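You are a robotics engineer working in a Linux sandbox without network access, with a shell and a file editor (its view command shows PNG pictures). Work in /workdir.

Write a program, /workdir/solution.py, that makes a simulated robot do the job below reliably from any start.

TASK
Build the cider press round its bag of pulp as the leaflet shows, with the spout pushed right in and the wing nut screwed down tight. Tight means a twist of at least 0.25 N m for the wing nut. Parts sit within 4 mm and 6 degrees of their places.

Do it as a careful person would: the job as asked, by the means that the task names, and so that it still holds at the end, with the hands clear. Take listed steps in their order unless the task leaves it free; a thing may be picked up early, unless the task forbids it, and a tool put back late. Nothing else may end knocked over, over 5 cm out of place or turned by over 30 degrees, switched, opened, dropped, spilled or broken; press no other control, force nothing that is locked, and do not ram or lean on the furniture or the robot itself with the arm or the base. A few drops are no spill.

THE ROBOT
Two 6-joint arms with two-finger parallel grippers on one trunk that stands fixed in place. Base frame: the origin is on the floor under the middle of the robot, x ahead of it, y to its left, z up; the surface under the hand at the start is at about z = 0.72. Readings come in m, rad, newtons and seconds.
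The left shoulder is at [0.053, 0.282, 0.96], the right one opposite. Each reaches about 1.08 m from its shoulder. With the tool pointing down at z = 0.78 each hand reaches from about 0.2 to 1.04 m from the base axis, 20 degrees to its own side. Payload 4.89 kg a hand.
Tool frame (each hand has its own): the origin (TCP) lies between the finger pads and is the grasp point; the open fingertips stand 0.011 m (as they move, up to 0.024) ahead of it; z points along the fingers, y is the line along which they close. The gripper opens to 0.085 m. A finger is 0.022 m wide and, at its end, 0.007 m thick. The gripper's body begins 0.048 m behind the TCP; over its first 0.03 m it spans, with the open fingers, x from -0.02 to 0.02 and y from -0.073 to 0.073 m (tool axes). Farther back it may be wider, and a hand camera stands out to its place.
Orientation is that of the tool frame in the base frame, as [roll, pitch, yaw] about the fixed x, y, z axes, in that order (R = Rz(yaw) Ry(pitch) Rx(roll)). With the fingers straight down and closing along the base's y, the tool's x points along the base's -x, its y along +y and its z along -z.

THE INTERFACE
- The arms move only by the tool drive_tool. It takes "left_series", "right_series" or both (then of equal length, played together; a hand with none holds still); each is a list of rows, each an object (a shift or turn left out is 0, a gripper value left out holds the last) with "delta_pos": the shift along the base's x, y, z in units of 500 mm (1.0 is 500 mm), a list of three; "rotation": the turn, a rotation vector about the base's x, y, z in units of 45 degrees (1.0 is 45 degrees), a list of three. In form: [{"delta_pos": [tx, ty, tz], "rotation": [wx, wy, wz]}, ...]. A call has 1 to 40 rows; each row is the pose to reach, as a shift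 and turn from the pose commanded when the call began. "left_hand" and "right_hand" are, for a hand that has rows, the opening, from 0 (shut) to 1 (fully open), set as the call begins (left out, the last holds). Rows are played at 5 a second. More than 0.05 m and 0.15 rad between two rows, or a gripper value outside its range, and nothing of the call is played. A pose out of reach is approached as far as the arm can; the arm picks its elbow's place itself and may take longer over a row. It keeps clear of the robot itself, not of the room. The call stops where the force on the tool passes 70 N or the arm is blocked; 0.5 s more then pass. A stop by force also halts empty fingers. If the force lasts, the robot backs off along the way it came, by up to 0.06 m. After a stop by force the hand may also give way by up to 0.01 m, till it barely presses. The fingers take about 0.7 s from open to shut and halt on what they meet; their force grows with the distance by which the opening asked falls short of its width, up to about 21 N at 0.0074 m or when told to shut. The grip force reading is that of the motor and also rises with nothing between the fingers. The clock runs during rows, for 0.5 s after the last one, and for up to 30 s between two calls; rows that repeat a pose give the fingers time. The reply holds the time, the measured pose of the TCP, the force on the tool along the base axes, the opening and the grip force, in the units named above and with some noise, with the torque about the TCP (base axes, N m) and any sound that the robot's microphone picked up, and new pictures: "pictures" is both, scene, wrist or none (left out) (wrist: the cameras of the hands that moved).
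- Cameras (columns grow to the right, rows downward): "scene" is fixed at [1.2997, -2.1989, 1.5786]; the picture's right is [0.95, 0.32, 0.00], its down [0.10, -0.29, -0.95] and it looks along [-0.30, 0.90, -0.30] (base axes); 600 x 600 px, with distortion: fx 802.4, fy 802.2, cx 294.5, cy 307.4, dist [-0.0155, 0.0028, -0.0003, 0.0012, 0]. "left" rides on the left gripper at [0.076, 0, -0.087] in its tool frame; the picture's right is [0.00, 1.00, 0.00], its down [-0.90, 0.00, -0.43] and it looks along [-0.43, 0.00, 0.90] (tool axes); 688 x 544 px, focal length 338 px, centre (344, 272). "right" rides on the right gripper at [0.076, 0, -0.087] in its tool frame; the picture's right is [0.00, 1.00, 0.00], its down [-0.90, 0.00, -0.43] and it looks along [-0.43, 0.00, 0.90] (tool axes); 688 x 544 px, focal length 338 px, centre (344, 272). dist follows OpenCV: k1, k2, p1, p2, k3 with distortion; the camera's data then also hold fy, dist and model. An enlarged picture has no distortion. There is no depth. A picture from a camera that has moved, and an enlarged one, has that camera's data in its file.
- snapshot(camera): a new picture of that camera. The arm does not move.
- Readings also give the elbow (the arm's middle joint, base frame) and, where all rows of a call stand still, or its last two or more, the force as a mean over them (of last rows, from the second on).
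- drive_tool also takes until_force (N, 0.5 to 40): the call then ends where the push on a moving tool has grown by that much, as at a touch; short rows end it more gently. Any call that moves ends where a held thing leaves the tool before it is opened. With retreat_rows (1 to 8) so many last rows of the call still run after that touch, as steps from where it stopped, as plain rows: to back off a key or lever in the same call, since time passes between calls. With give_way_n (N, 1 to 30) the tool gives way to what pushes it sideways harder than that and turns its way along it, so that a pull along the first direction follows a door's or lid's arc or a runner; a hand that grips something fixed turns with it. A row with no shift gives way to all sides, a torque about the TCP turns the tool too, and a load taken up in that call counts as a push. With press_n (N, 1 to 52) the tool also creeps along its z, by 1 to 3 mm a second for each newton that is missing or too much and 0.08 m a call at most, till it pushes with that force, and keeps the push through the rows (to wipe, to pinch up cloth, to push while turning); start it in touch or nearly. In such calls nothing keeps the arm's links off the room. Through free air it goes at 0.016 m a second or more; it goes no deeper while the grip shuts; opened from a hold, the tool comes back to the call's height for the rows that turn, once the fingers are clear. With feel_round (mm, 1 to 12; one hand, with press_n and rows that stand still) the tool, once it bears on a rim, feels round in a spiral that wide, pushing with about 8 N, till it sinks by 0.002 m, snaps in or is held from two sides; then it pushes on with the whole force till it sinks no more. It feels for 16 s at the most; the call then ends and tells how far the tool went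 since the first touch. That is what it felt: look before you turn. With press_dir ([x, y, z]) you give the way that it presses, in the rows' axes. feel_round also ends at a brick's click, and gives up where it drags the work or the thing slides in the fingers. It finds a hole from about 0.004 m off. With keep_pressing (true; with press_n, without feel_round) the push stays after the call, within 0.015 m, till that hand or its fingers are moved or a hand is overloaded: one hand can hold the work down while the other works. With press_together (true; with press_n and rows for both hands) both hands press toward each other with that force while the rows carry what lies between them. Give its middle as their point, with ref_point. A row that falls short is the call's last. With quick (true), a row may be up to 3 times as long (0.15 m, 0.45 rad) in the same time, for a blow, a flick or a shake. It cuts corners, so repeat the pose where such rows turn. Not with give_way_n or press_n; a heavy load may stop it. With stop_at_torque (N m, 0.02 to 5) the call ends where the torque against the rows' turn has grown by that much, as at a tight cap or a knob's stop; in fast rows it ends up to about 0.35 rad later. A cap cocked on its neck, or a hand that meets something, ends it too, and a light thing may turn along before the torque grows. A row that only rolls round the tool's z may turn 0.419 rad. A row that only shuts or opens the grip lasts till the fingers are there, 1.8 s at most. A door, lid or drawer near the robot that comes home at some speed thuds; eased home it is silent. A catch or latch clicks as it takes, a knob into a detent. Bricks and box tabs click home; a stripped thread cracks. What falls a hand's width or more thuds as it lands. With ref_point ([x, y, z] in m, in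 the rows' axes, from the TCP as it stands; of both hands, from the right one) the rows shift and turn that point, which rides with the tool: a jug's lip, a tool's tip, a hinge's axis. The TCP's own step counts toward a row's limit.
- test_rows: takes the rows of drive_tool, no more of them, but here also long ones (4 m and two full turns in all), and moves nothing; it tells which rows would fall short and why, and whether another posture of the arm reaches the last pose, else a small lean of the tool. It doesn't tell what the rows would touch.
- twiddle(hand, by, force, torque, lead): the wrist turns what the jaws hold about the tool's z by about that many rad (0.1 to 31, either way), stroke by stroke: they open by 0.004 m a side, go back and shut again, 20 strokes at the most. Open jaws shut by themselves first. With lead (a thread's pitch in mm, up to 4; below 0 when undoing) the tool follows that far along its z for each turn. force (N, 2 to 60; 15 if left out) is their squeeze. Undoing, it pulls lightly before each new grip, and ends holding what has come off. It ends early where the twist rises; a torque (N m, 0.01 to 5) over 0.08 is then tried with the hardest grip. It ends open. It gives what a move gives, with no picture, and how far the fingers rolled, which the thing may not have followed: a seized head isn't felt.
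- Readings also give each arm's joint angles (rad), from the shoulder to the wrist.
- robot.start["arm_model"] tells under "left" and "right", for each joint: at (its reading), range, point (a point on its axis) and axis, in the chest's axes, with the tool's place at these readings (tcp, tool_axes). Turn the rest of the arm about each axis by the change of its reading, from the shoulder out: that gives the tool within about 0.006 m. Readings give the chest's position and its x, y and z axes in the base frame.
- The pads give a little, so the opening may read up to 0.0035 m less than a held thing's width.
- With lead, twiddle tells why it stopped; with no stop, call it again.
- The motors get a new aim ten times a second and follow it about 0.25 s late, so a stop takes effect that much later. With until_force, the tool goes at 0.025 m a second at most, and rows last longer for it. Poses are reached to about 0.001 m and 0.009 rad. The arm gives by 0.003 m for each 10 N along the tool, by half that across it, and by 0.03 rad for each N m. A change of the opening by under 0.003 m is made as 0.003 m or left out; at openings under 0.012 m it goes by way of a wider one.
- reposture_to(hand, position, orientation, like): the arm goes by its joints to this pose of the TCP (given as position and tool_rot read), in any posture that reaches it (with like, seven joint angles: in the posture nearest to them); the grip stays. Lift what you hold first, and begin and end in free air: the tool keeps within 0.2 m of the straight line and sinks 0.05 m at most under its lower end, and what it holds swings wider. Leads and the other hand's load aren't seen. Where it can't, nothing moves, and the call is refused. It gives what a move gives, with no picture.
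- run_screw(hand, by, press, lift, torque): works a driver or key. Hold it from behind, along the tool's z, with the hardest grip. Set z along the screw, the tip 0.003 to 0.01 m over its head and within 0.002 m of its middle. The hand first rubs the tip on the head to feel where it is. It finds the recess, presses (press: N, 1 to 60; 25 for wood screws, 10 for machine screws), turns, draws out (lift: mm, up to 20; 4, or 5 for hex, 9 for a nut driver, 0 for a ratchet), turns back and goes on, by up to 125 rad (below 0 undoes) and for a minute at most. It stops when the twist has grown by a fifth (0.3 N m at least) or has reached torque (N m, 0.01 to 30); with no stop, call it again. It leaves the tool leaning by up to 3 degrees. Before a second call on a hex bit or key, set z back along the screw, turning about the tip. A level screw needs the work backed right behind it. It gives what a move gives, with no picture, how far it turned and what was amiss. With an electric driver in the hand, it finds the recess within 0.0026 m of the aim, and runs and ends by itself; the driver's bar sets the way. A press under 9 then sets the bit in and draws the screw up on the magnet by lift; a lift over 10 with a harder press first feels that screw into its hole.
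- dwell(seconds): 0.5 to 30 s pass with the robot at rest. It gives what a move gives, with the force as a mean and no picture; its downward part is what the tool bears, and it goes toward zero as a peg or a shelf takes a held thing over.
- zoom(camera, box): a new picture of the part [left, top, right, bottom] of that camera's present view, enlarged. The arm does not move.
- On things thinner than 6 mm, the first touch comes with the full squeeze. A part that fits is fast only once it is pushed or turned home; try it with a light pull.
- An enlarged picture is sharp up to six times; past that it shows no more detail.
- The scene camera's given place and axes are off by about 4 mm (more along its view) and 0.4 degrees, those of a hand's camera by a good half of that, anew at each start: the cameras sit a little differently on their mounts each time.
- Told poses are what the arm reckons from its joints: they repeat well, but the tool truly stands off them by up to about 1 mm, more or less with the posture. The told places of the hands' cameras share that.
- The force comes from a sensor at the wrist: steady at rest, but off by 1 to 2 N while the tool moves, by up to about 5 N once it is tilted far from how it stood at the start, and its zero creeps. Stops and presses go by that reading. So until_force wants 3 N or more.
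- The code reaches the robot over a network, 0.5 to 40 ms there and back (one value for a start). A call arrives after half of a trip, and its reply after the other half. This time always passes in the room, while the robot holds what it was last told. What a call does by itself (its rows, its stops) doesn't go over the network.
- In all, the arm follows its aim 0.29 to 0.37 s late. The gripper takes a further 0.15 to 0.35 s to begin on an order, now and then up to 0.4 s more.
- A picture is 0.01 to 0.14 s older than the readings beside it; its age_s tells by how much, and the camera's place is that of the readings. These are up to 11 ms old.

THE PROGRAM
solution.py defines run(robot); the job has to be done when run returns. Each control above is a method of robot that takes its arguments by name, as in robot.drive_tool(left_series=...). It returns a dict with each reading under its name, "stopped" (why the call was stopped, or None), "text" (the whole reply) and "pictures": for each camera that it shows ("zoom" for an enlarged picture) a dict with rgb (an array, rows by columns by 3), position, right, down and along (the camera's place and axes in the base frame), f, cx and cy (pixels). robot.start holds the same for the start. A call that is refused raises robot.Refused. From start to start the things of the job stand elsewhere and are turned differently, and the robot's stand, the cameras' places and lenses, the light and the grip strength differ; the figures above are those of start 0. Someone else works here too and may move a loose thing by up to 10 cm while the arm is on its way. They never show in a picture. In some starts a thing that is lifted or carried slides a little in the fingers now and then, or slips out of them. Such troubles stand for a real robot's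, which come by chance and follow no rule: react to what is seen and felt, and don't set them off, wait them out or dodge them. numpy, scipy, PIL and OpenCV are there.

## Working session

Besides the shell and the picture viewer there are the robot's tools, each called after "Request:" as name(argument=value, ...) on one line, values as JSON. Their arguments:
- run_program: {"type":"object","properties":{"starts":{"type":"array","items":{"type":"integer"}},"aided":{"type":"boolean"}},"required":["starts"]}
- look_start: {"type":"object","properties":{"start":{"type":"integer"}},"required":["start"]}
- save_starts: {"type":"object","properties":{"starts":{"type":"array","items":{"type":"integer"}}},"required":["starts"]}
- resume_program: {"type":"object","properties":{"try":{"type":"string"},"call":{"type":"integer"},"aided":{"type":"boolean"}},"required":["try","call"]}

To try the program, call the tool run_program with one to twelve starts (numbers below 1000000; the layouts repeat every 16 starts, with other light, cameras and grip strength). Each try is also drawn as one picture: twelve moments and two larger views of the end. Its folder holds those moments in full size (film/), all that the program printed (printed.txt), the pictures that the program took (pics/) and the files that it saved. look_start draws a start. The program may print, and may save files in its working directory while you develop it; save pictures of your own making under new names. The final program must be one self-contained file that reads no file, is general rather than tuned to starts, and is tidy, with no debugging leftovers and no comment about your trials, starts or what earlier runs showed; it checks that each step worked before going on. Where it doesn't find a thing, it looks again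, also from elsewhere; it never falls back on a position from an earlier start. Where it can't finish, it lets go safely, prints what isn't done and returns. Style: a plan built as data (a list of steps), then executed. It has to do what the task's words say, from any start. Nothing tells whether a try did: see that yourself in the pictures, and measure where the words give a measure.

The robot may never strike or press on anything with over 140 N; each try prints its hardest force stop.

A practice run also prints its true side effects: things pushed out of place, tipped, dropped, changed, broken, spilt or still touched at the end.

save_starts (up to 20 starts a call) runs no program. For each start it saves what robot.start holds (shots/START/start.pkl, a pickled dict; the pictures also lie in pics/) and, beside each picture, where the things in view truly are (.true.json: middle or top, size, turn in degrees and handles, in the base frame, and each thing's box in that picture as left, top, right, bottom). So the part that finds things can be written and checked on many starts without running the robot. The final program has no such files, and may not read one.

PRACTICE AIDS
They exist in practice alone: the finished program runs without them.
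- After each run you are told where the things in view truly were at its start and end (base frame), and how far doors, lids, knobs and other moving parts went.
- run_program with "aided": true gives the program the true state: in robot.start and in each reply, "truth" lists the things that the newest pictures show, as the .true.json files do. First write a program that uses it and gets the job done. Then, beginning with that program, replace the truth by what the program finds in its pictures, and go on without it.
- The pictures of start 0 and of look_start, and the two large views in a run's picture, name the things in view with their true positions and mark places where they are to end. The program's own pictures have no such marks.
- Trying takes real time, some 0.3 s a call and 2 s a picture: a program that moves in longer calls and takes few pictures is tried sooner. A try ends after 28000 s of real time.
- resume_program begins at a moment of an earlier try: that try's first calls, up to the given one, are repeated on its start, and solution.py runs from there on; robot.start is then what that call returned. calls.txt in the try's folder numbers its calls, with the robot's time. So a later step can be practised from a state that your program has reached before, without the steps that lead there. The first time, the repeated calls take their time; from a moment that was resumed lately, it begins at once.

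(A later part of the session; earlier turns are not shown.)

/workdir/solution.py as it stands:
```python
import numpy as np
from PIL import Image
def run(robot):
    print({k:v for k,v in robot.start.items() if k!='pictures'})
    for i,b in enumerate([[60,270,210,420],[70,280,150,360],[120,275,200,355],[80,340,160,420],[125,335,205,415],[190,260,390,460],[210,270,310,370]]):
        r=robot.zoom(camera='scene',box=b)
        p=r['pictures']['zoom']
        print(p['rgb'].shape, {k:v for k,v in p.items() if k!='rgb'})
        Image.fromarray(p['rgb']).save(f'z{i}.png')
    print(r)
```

View /workdir/pics/leaf.png

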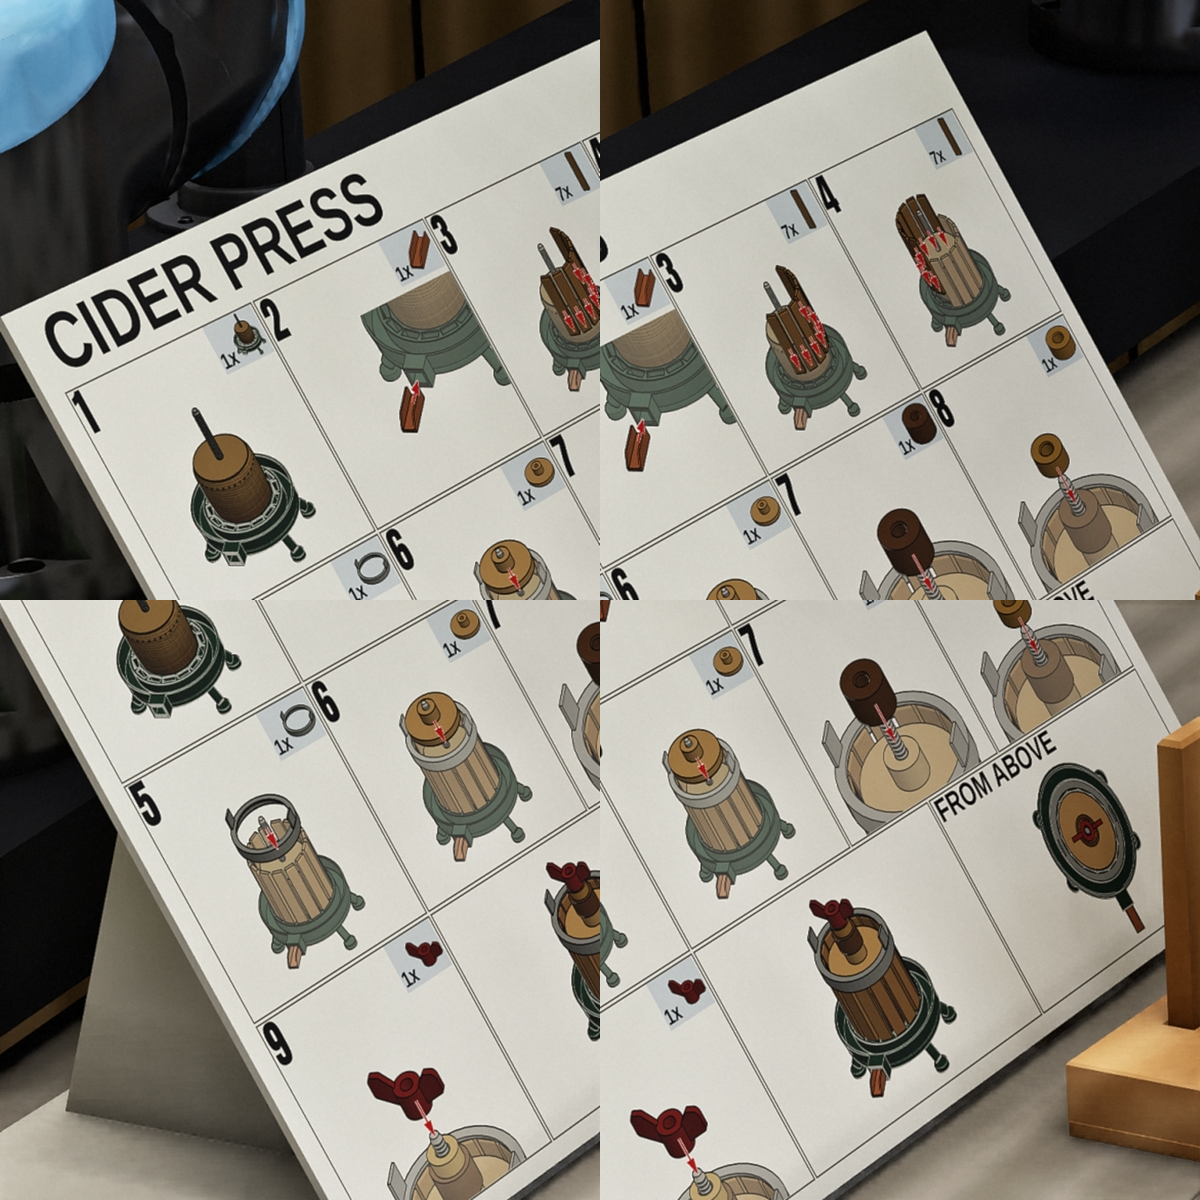

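View /workdir/pics/all_scene.png

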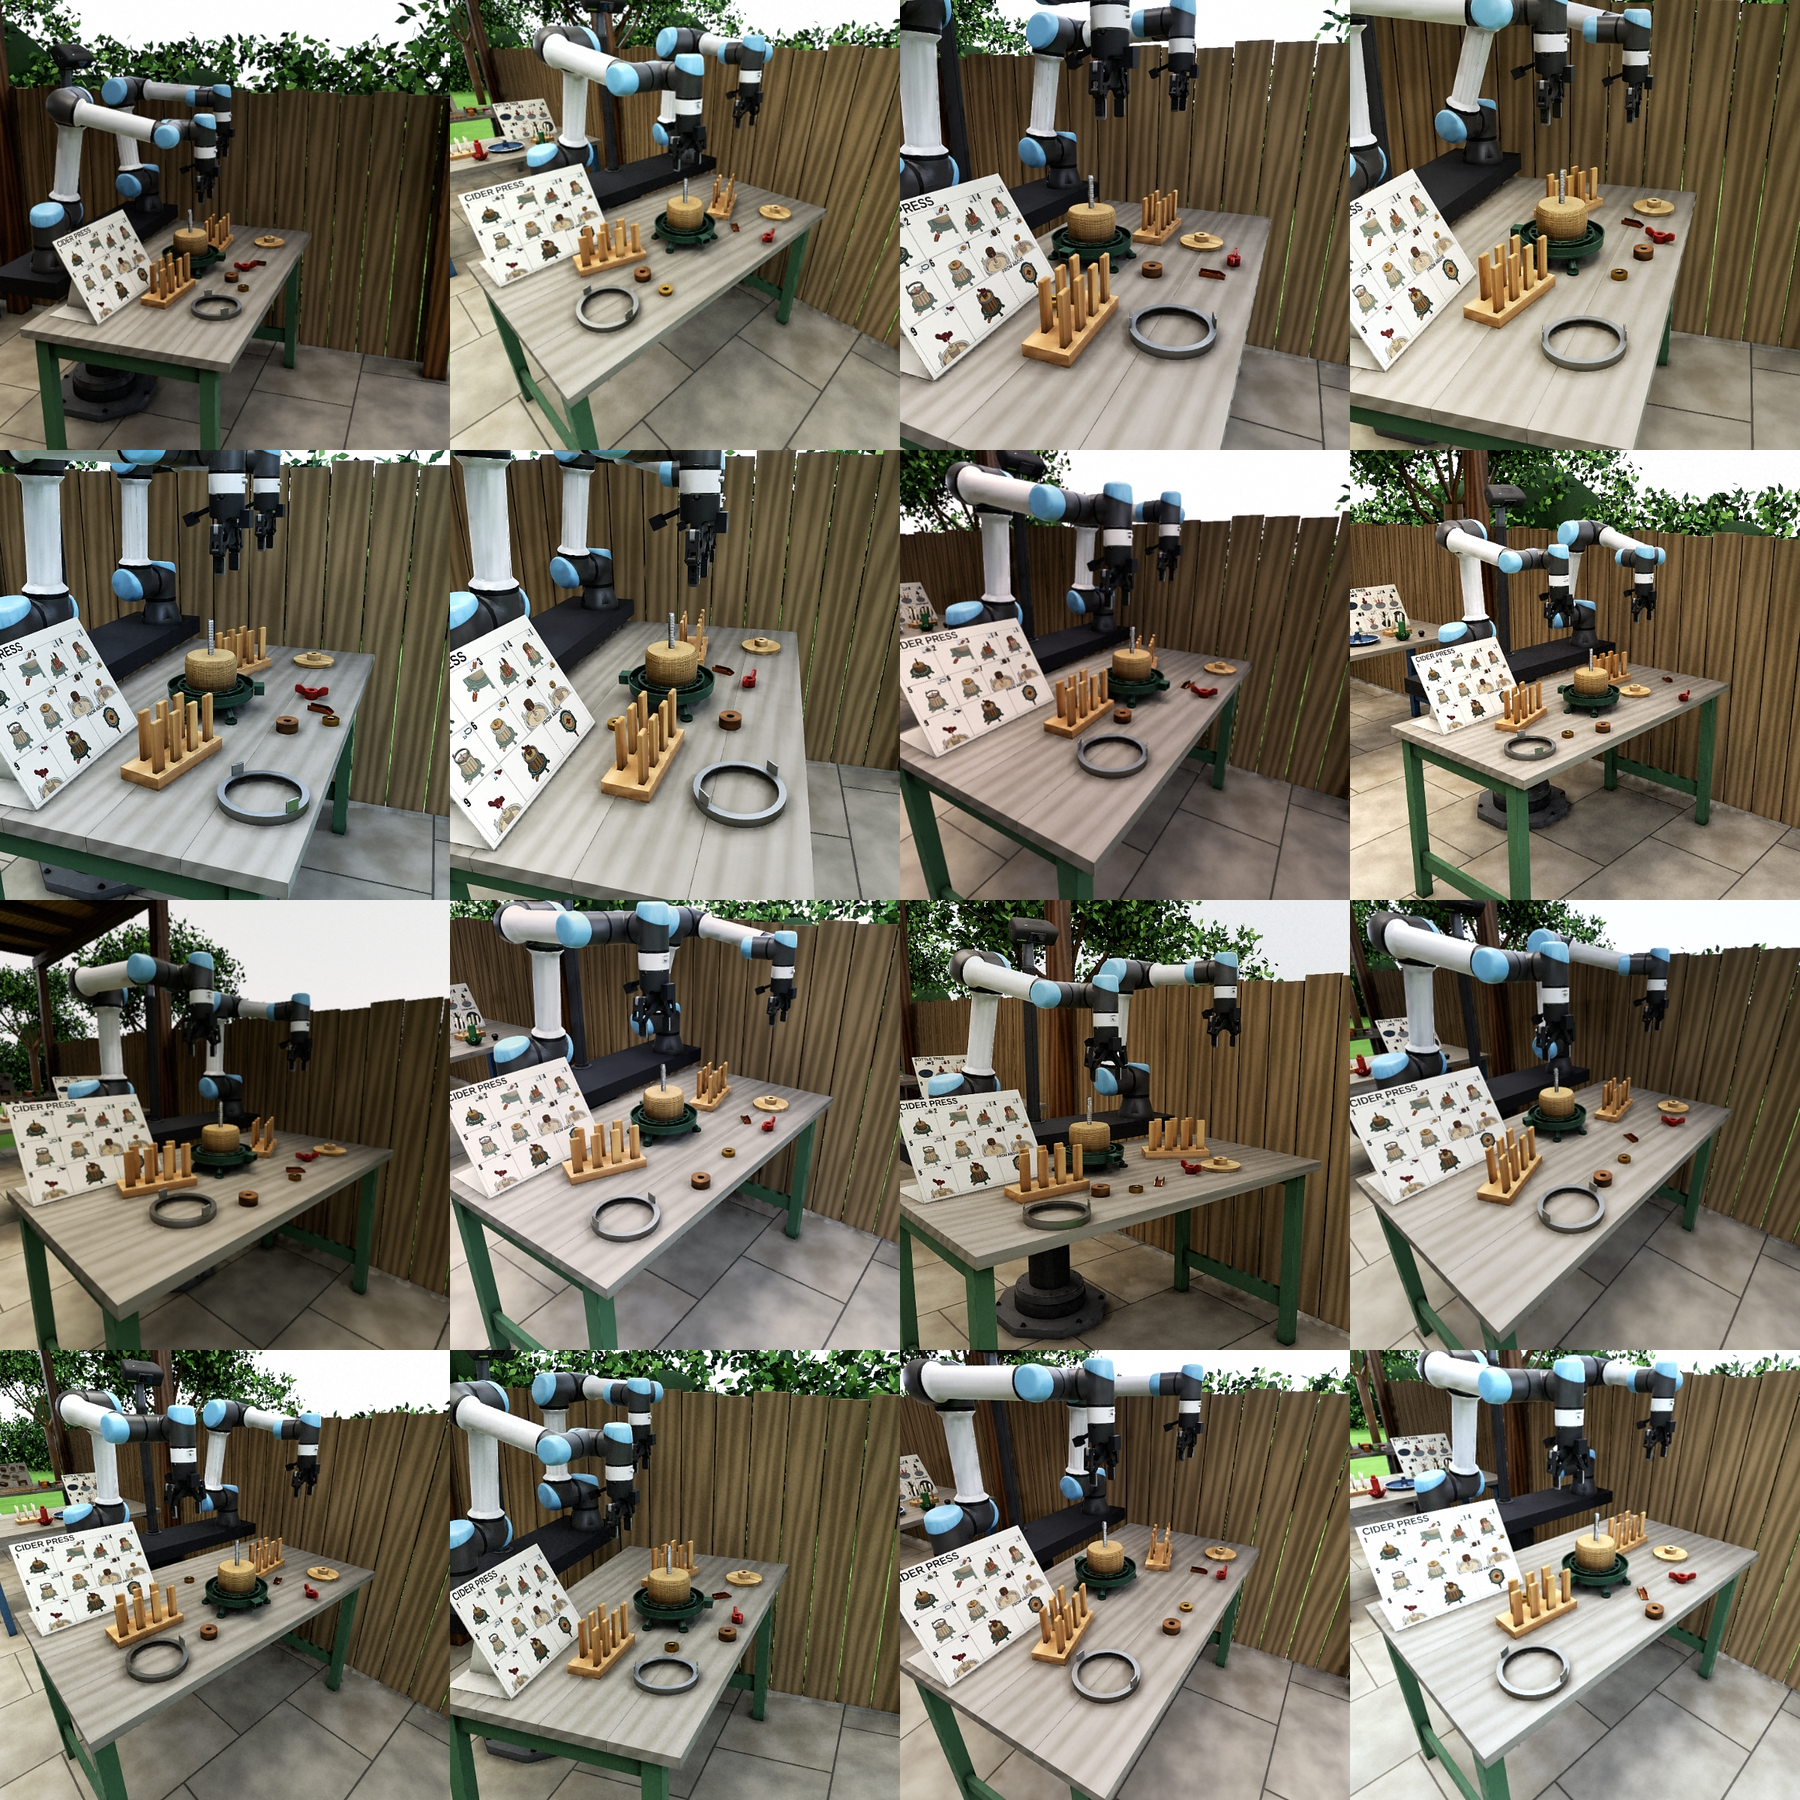

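View /workdir/pics/all_right.png

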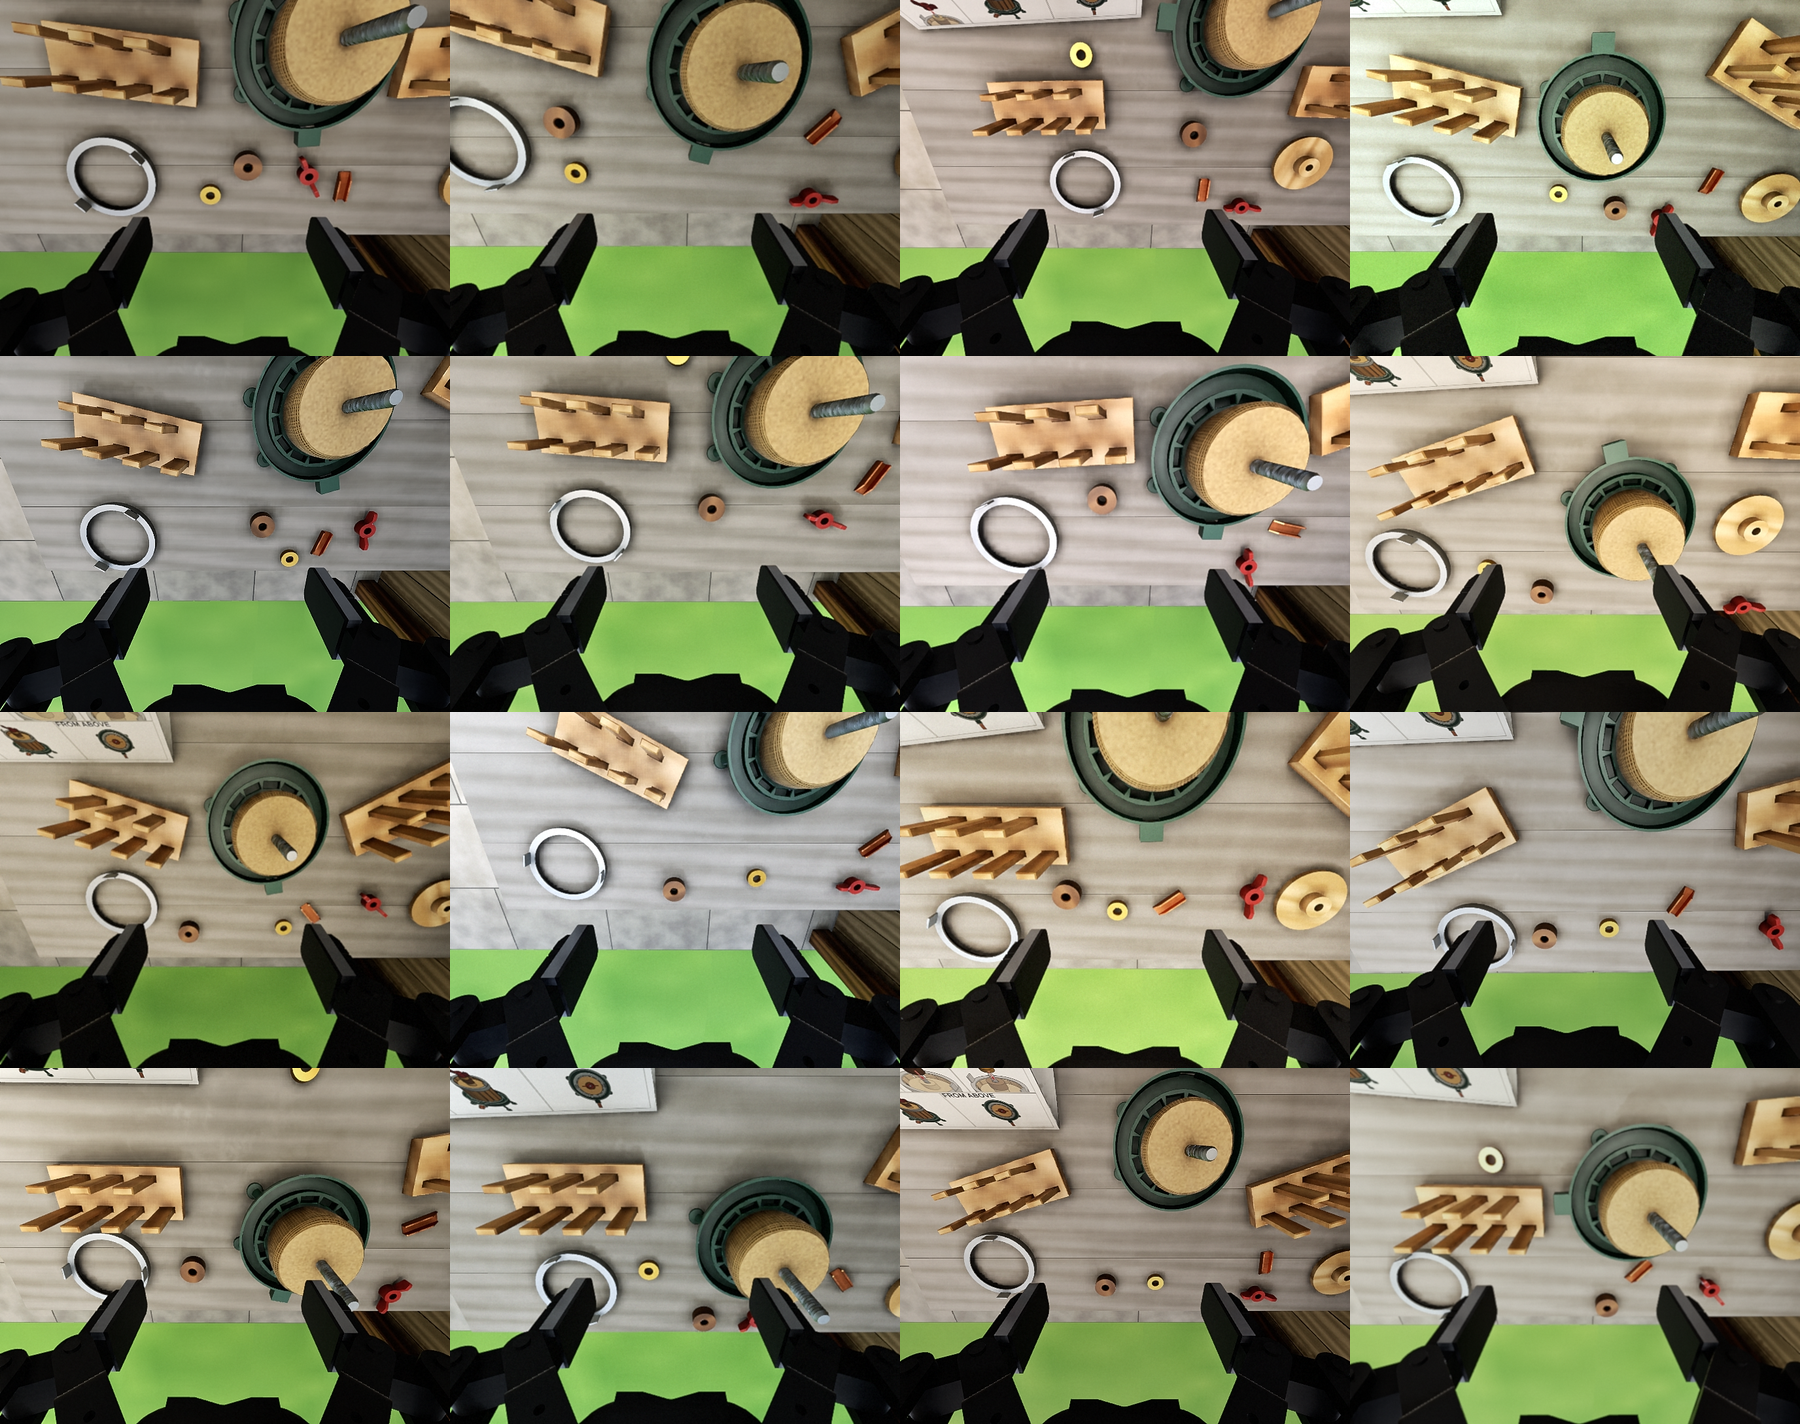

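```bash
mkdir -p /workdir/dev; cd /workdir/dev; cat > base0.py <<'EOF'
import numpy as np, pickle, time
from scipy.spatial.transform import Rotation as Rot
from PIL import Image
CAM_P=np.array([0.076,0,-0.087])
CAM_R=np.array([[0,1,0],[-0.9017,0,-0.4325],[-0.4325,0,0.9017]]).T
def rz(a): return Rot.from_rotvec([0,0,a]).as_matrix()
def ry(a): return Rot.from_rotvec([0,a,0]).as_matrix()
def down(yaw,tilt=0):
    return rz(yaw)@ry(tilt)@np.diag([-1.,1,-1])
class Bot:
    def __init__(s,robot):
        s.r=robot; s.last=robot.start; s.n=0
    def pose(s,h):
        return np.array(s.last[h+'_position']),Rot.from_euler('xyz',s.last[h+'_tool_rot']).as_matrix()
    def move(s,h,p,R=None,step=0.045,rstep=0.14,grip=None,hold=1,**kw):
        p0,R0=s.pose(h)
        if R is None: R=R0
        d=np.array(p)-p0; w=Rot.from_matrix(R@R0.T).as_rotvec()
        n=max(1,int(np.ceil(max(np.linalg.norm(d)/step,np.linalg.norm(w)/rstep))))
        n=min(n,40-hold)
        rows=[{'delta_pos':list(d*k/n/0.5),'rotation':list(w*k/n/(np.pi/4))} for k in list(range(1,n+1))+[n]*hold]
        a={h+'_series':rows}
        if grip is not None: a[h+'_hand']=min(1,grip/0.085)
        s.last=s.r.drive_tool(**a,**kw)
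        if s.last['stopped']: print('STOP',s.last['stopped'])
        return s.last
    def campose(s,h,cam,target,yaw):
        cam=np.array(cam,float); z=np.array(target)-cam; z/=np.linalg.norm(z)
        x=np.array([-np.sin(yaw),np.cos(yaw),0]); x-=z*(x@z); x/=np.linalg.norm(x)
        C=np.array([x,np.cross(z,x),z]).T
        R=C@CAM_R.T
        return cam-R@CAM_P,R
    def shot(s,h,name,pt=None,half=None):
        if pt is None:
            r=s.r.snapshot(camera=h); pic=r['pictures'][h]
        else:
            p,R=s.pose(h); c=(R@CAM_R).T@(np.array(pt)-p-R@CAM_P)
            u,v=344+337.9*c[0]/c[2],272+337.9*c[1]/c[2]; k=337.9*half/c[2]
            box=[max(0,u-k*1.265),max(0,v-k),min(688,u+k*1.265),min(544,v+k)]
            r=s.r.zoom(camera=h,box=[int(b) for b in box]); pic=r['pictures']['zoom']
        pic=dict(pic); pic['tool']=(r[h+'_position'],r[h+'_tool_rot']) if h+'_position' in r else None
        pickle.dump(pic,open(name+'.pkl','wb')); Image.fromarray(pic['rgb']).save(name+'.png')
        return pic
EOF
cat > e1.py <<'EOF'
def run(robot):
    b=Bot(robot); h='right'
    P=np.array([0.488,-0.076,0.78])
    b.move('left',[0.45,0.45,1.12])
    b.move(h,[0.584,-0.197,1.12])
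    t=time.time()
    for i,yaw in enumerate([0,np.pi/2,-np.pi/2]):
        p,R=b.campose(h,P+[0,0,0.42]-0.0*rz(yaw)[:,0],P+0.04*rz(yaw)[:,0],yaw)
        if yaw<0: b.move(h,p,down(0))
        r=b.move(h,p,R); print(p,r['right_position'],r['right_joint angles'])
        b.shot(h,f'top{i}'); b.shot(h,f'topz{i}',P,0.125)
    print(time.time()-t)
    print(r['text'])
    # over the pockets
    p,R=b.campose(h,P+[0.0,0,0.42],P,0); b.move(h,p,R)
    for i,a in enumerate([0,np.pi/2,np.pi,-np.pi/2]):
        q=P+0.075*rz(a)[:,0]
        p,R=b.campose(h,q+[0,0,0.36],q,0); b.move(h,p,R)
        b.shot(h,f'pock{i}',q,0.06)
    # small parts
    for name,q in [('block',[0.70,-0.165,0.73]),('nut',[0.71,-0.03,0.73]),('spout',[0.735,0.05,0.73]),('washer',[0.765,-0.225,0.73]),('hoop',[0.699,-0.425,0.73])]:
        q=np.array(q)
        p,R=b.campose(h,q+[0,0,0.35],q,0); b.move(h,p,R)
        b.shot(h,name+'_top',q,0.1 if name=='hoop' else 0.06)
    # the leaflet
    p,R=b.campose(h,[0.62,-0.5,1.12],[0.28,-0.5,0.85],np.pi*0.95)
    b.move(h,[0.6,-0.45,1.1],down(np.pi/2)); r=b.move(h,p,R); print(p,r['right_position'],r['right_joint angles'])
    b.shot(h,'leaf')
    b.shot(h,'leafz',[0.3,-0.4,0.77],0.07)
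    b.shot(h,'leafy',[0.3,-0.5,0.77],0.07)
EOF
cat base0.py e1.py > ../solution.py
```

```text
(no output)
```

Request:
run_program(starts=[0])

```text
start 0: the program ran to its end; ended at 43 s after 36 calls; force stops 0; side effects: none; picture: runs/003_start0/film.png
truly, at the start (base frame, m): press pan middle [0.488, -0.076, 0.84], turned 95.0 degrees; oak stave middle [0.517, -0.447, 0.79], turned 174.0 degrees; oak stave middle [0.523, -0.39, 0.79], turned 174.0 degrees; oak stave middle [0.53, -0.332, 0.79], turned 174.0 degrees; oak stave middle [0.536, -0.274, 0.79], turned 174.0 degrees; oak stave middle [0.464, -0.412, 0.79], turned 174.0 degrees; oak stave middle [0.471, -0.355, 0.79], turned 174.0 degrees; oak stave middle [0.477, -0.297, 0.79], turned 174.0 degrees; oak stave middle [0.523, 0.11, 0.79], turned -177.0 degrees; oak stave middle [0.52, 0.167, 0.79], turned -177.0 degrees; oak stave middle [0.517, 0.225, 0.79], turned -177.0 degrees; oak stave middle [0.514, 0.283, 0.79], turned -177.0 degrees; oak stave middle [0.466, 0.136, 0.79], turned -177.0 degrees; oak stave middle [0.463, 0.193, 0.79], turned -177.0 degrees; oak stave middle [0.46, 0.251, 0.79], turned -177.0 degrees; basket hoop middle [0.699, -0.425, 0.741], turned -52.0 degrees
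truly, at the end (base frame, m): press pan middle [0.488, -0.076, 0.84], turned 95.0 degrees; oak stave middle [0.517, -0.447, 0.79], turned 174.0 degrees; oak stave middle [0.523, -0.39, 0.79], turned 174.0 degrees; oak stave middle [0.53, -0.332, 0.79], turned 174.0 degrees; oak stave middle [0.536, -0.274, 0.79], turned 174.0 degrees; oak stave middle [0.464, -0.412, 0.79], turned 174.0 degrees; oak stave middle [0.471, -0.355, 0.79], turned 174.0 degrees; oak stave middle [0.477, -0.297, 0.79], turned 174.0 degrees; oak stave middle [0.523, 0.11, 0.79], turned -177.0 degrees; oak stave middle [0.52, 0.167, 0.79], turned -177.0 degrees; oak stave middle [0.517, 0.225, 0.79], turned -177.0 degrees; oak stave middle [0.514, 0.283, 0.79], turned -177.0 degrees; oak stave middle [0.466, 0.136, 0.79], turned -177.0 degrees; oak stave middle [0.463, 0.193, 0.79], turned -177.0 degrees; oak stave middle [0.46, 0.251, 0.79], turned -177.0 degrees; basket hoop middle [0.699, -0.425, 0.741], turned -52.0 degrees
[ 0.52931645 -0.076       1.0921133 ] [0.5288, -0.0766, 1.0928] [0.351, 0.361, 0.0, 1.222, 1.25, 1.457, 0.33]
[ 0.488      -0.03468355  1.0921133 ] [0.4886, -0.0348, 1.0918] [0.616, 0.319, 0.0, 1.311, 1.412, 1.852, -0.922]
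[ 0.488      -0.11731645  1.0921133 ] [0.4887, -0.1172, 1.0925] [0.194, -0.052, 0.0, 1.806, 1.824, 1.229, 1.773]
13.010244131088257
time_s: 15.9
left_position: [0.4501, 0.4502, 1.1201]
left_tool_rot: [3.141, 0.0, 3.141]
left_ft_force: [0.1, -0.5, 0.1]
left_moment: [0.09, -0.01, 0.03]
left_width: 0.0853
left_finger_force: 0.1
left_joint angles: [-0.428, -0.297, 0.0, 1.88, 1.583, 1.571, -0.428]
left_elbow: [-0.05, 0.3621, 1.366]
right_position: [0.4887, -0.1172, 1.0925]
right_tool_rot: [3.14, -0.349, 1.574]
right_ft_force: [-0.4, 0.0, -0.1]
right_moment: [-0.01, -0.08, 0.02]
right_width: 0.0853
right_finger_force: 0.0
right_joint angles: [0.194, -0.052, 0.0, 1.806, 1.824, 1.229, 1.773]
right_elbow: [0.037, -0.417, 1.3841]
right joints allow a turn about the tool's z of: [1.222, -4.712]
chest position: [0.0001, -0.0001, 0.9601]
chest axes: [[1.0, 0.0, 0.0], [0.0, 1.0, 0.0], [0.0, 0.0, 1.0]]
[ 0.51370108 -0.49697095  1.0748563 ] [0.5335, -0.4859, 1.0806] [-0.365, 0.154, 0.0, 1.517, 1.318, 1.679, -3.063]
```

```bash
cd /workdir; cat > dev/mont.py <<'EOF'
import sys
from PIL import Image
out=sys.argv[1]; n=int(sys.argv[2]); fs=sys.argv[3:]
ims=[Image.open(f).convert('RGB') for f in fs]
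w=max(i.width for i in ims); h=max(i.height for i in ims)
W=Image.new('RGB',(w*n,h*((len(ims)+n-1)//n)))
for k,i in enumerate(ims): W.paste(i,((k%n)*w,(k//n)*h))
W.save(out)
EOF
cd runs/003_start0; python3 ../../dev/mont.py ../../pics/m1.png 2 topz0.png pock0.png pock1.png pock2.png; python3 ../../dev/mont.py ../../pics/m2.png 3 block_top.png nut_top.png spout_top.png washer_top.png hoop_top.png leaf.png; python3 ../../dev/mont.py ../../pics/m3.png 2 leafz.png leafy.png
```

```text
(no output)
```

View /workdir/pics/m1.png

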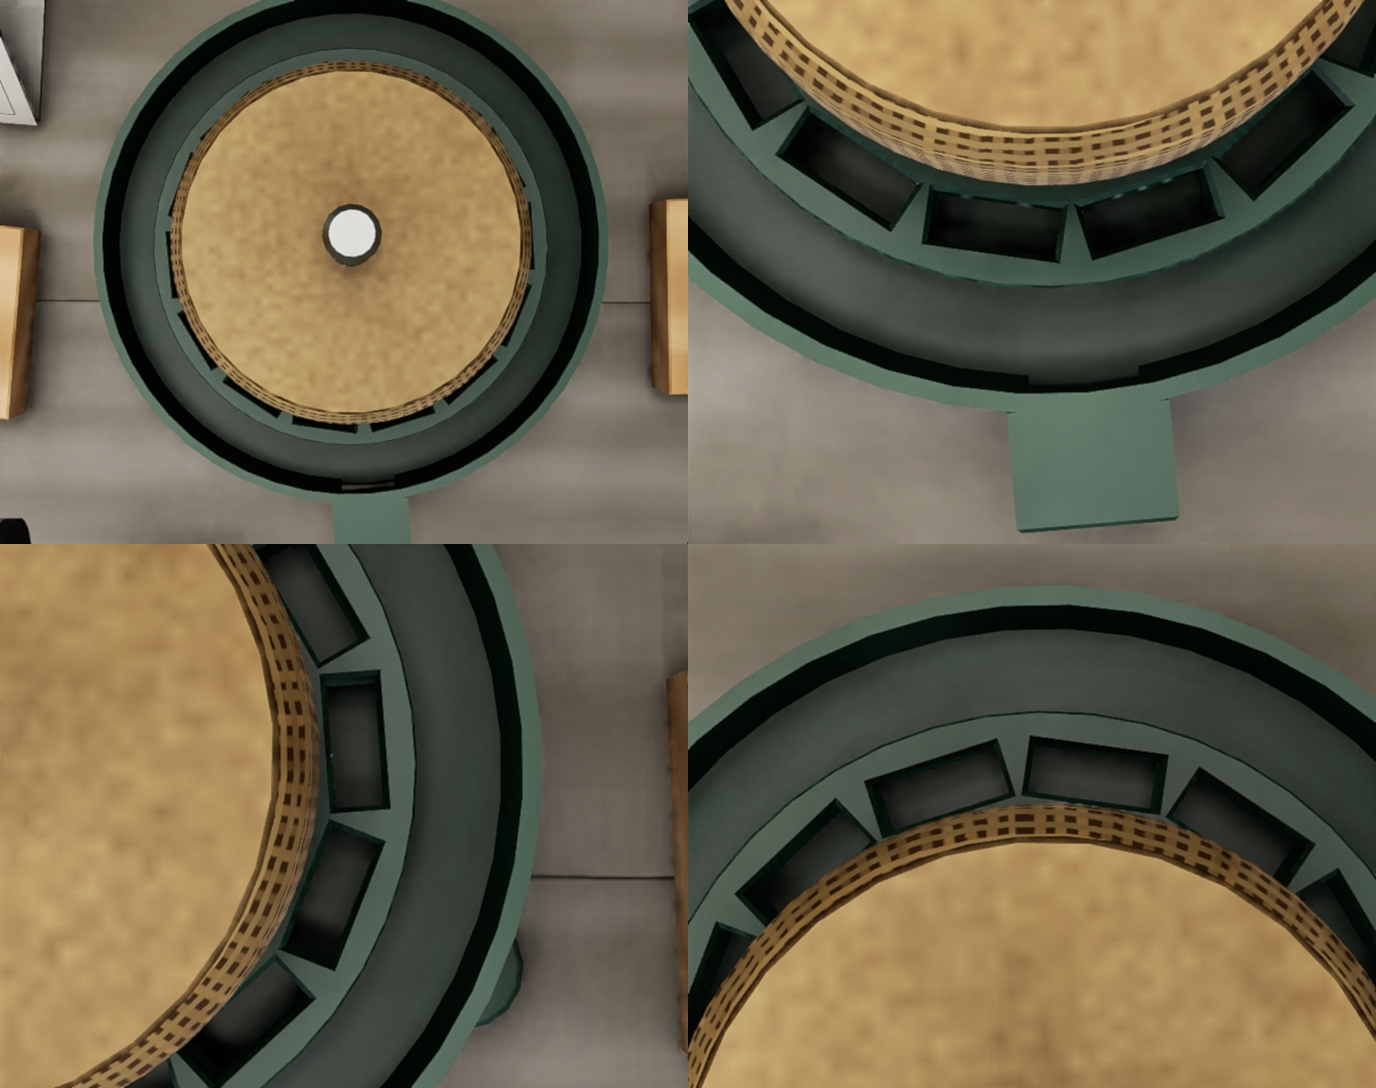

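View /workdir/pics/m2.png

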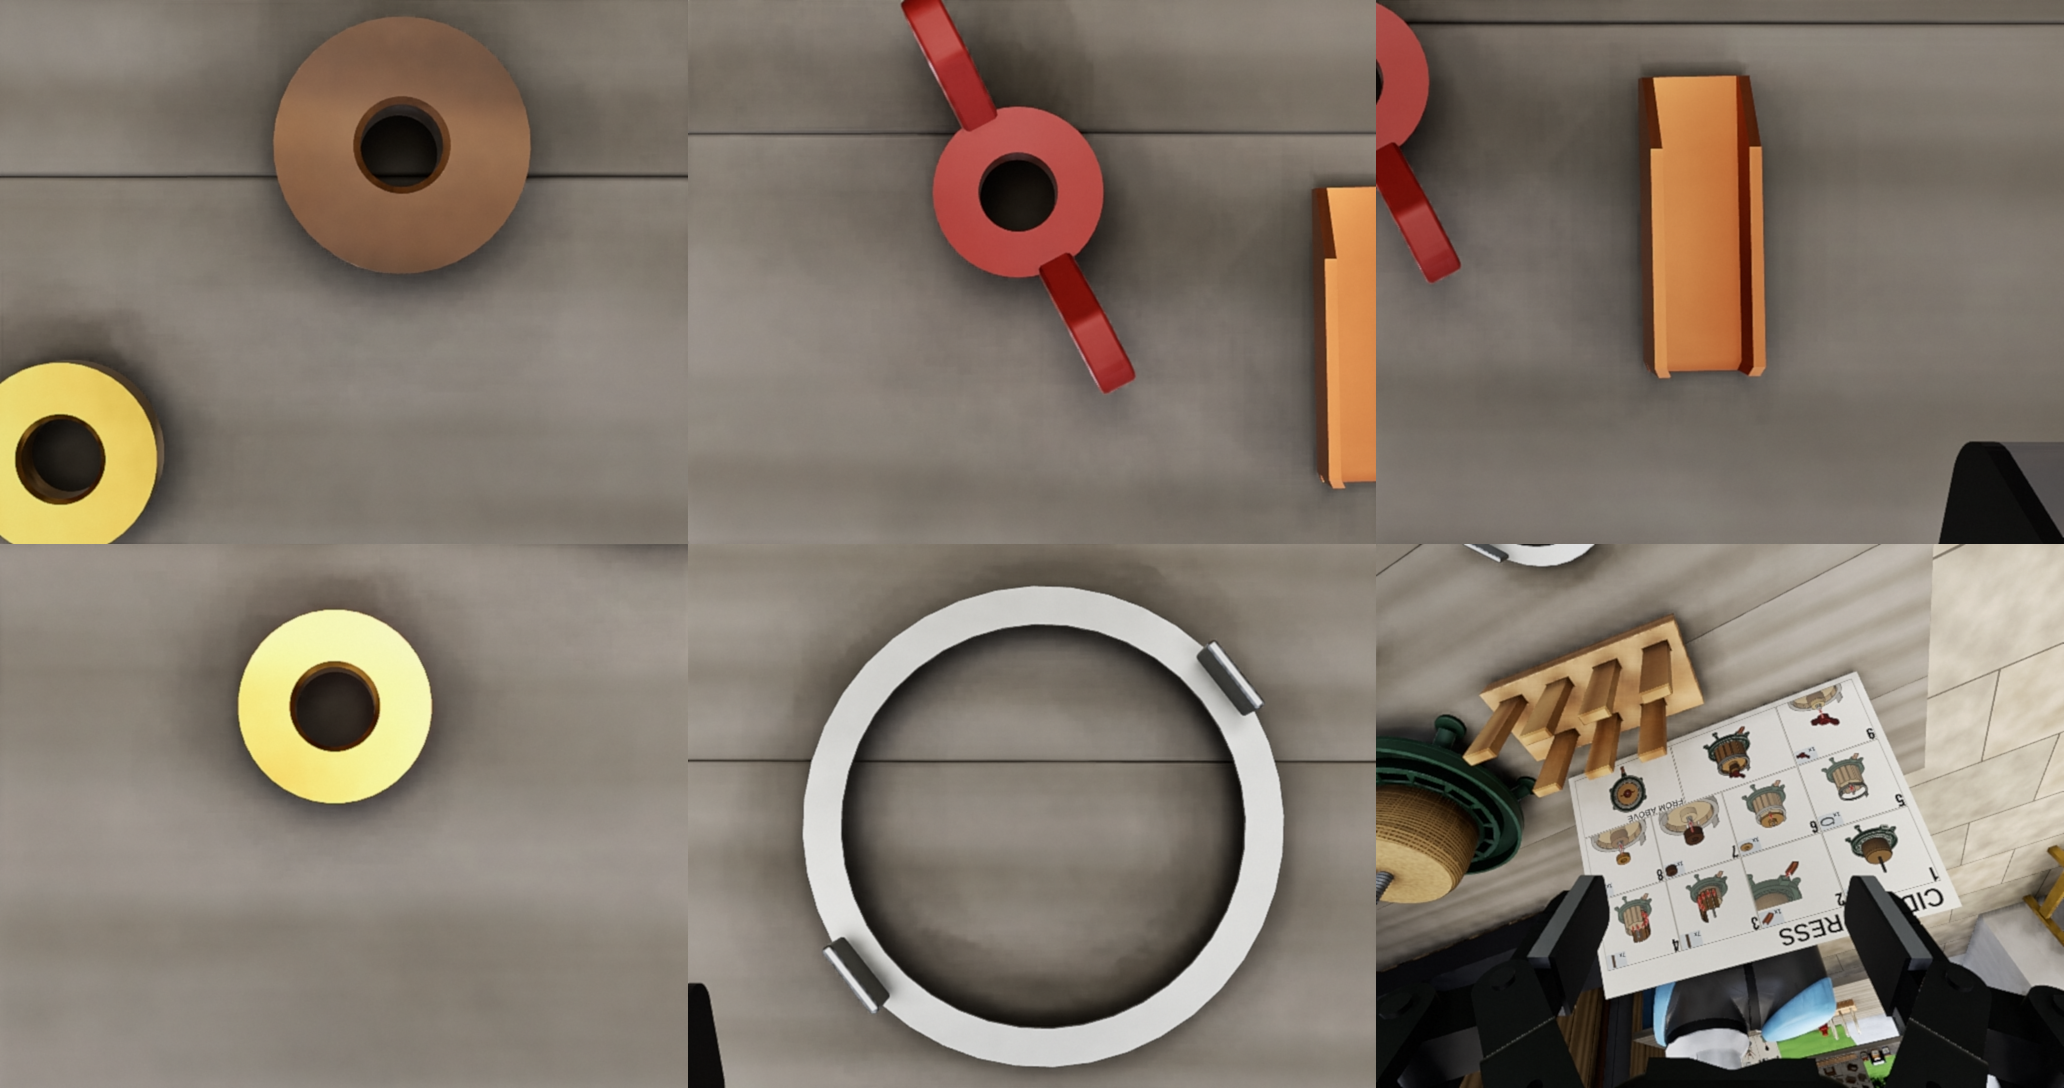

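View /workdir/pics/m3.png

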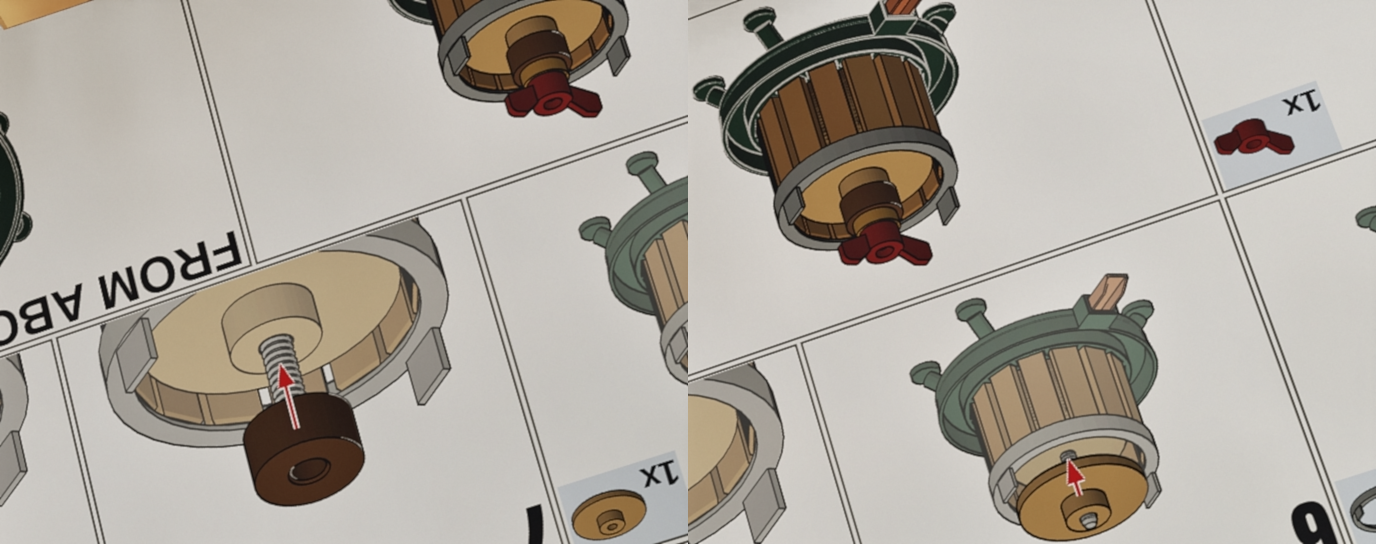

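```bash
cd /workdir/dev; cat > e2.py <<'EOF'
def run(robot):
    b=Bot(robot); h='right'
    P=np.array([0.526,-0.144,0.78])
    b.move('left',[0.45,0.45,1.12])
    b.move(h,[0.5,-0.19,1.15])
    # calibration views
    for i,yaw in enumerate(np.radians([0,70,140,70,-70,-140])):
        p,R=b.campose(h,P+[0,0,0.40]-0.13*rz(yaw)[:,0],P+0.03*rz(yaw)[:,0],yaw)
        r=b.move(h,p,R,hold=3)
        if i!=3: b.shot(h,f'cal{i}',P+[0,0,0.02],0.125)
    b.move(h,[0.45,-0.19,1.15],down(0))
    b.move(h,[0.33,-0.144,1.05],down(0))
    q=P+[-0.14,0,-0.01]
    p,R=b.campose(h,q+[-0.12,0,0.25],q,0); b.move(h,p,R,hold=3); b.shot(h,'sock0',q,0.035)
    p,R=b.campose(h,q+[-0.16,0.03,0.10],q+[0,0,-0.02],0); r=b.move(h,p,R,hold=3); print(p,r['right_position']); b.shot(h,'sock1',q,0.035)
    b.move(h,[0.33,-0.144,1.05],down(0))
    b.move(h,[0.55,-0.144,1.1],down(0))
    b.move(h,[0.55,-0.4,1.1],down(np.pi/2))
    p,R=b.campose(h,[0.55,-0.5,1.12],[0.25,-0.45,0.85],np.pi*0.8)
    b.move(h,p,R); b.shot(h,'leaf')
    for i in range(4):
        for j in range(3):
            r=robot.zoom(camera=h,box=[180+i*100,100+j*80,180+i*100+126,100+j*80+100])
EOF
cat base0.py e2.py > ../solution.py
```

```text
(no output)
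```

Request:
run_program(starts=[3])

```text
start 3: the program ran to its end; ended at 44 s after 36 calls; force stops 0; side effects: none; picture: runs/004_start3/film.png
truly, at the start (base frame, m): press pan middle [0.526, -0.144, 0.84], turned -89.0 degrees; oak stave middle [0.506, -0.505, 0.79], turned 166.0 degrees; oak stave middle [0.52, -0.448, 0.79], turned 166.0 degrees; oak stave middle [0.534, -0.392, 0.79], turned 166.0 degrees; oak stave middle [0.548, -0.336, 0.79], turned 166.0 degrees; oak stave middle [0.459, -0.463, 0.79], turned 166.0 degrees; oak stave middle [0.473, -0.407, 0.79], turned 166.0 degrees; oak stave middle [0.487, -0.35, 0.79], turned 166.0 degrees; oak stave middle [0.454, 0.091, 0.79], turned 154.0 degrees; oak stave middle [0.479, 0.144, 0.79], turned 154.0 degrees; oak stave middle [0.504, 0.196, 0.79], turned 154.0 degrees; oak stave middle [0.529, 0.248, 0.79], turned 154.0 degrees; oak stave middle [0.416, 0.142, 0.79], turned 154.0 degrees; oak stave middle [0.441, 0.194, 0.79], turned 154.0 degrees; oak stave middle [0.466, 0.246, 0.79], turned 154.0 degrees; basket hoop middle [0.705, -0.544, 0.741], turned 17.0 degrees
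truly, at the end (base frame, m): press pan middle [0.526, -0.144, 0.84], turned -89.0 degrees; oak stave middle [0.506, -0.505, 0.79], turned 166.0 degrees; oak stave middle [0.52, -0.448, 0.79], turned 166.0 degrees; oak stave middle [0.534, -0.392, 0.79], turned 166.0 degrees; oak stave middle [0.548, -0.336, 0.79], turned 166.0 degrees; oak stave middle [0.459, -0.463, 0.79], turned 166.0 degrees; oak stave middle [0.473, -0.407, 0.79], turned 166.0 degrees; oak stave middle [0.487, -0.35, 0.79], turned 166.0 degrees; oak stave middle [0.454, 0.091, 0.79], turned 154.0 degrees; oak stave middle [0.479, 0.144, 0.79], turned 154.0 degrees; oak stave middle [0.504, 0.196, 0.79], turned 154.0 degrees; oak stave middle [0.529, 0.248, 0.79], turned 154.0 degrees; oak stave middle [0.416, 0.142, 0.79], turned 154.0 degrees; oak stave middle [0.441, 0.194, 0.79], turned 154.0 degrees; oak stave middle [0.466, 0.246, 0.79], turned 154.0 degrees; basket hoop middle [0.705, -0.544, 0.741], turned 17.0 degrees
[ 0.33261007 -0.13051295  0.82866957] [0.3322, -0.1307, 0.8283]
```

```bash
cd /workdir/runs/004_start3; python3 ../../dev/mont.py ../../pics/m1.png 2 sock0.png sock1.png cal2.png leaf.png; ls pics | grep png | tail -14 | tr '\n' ' '
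```

```text
024_zoom.png 030_right.png 031_zoom.png 032_zoom.png 033_zoom.png 034_zoom.png 035_zoom.png 036_zoom.png 037_zoom.png 038_zoom.png 039_zoom.png 040_zoom.png 041_zoom.png 042_zoom.png 
```

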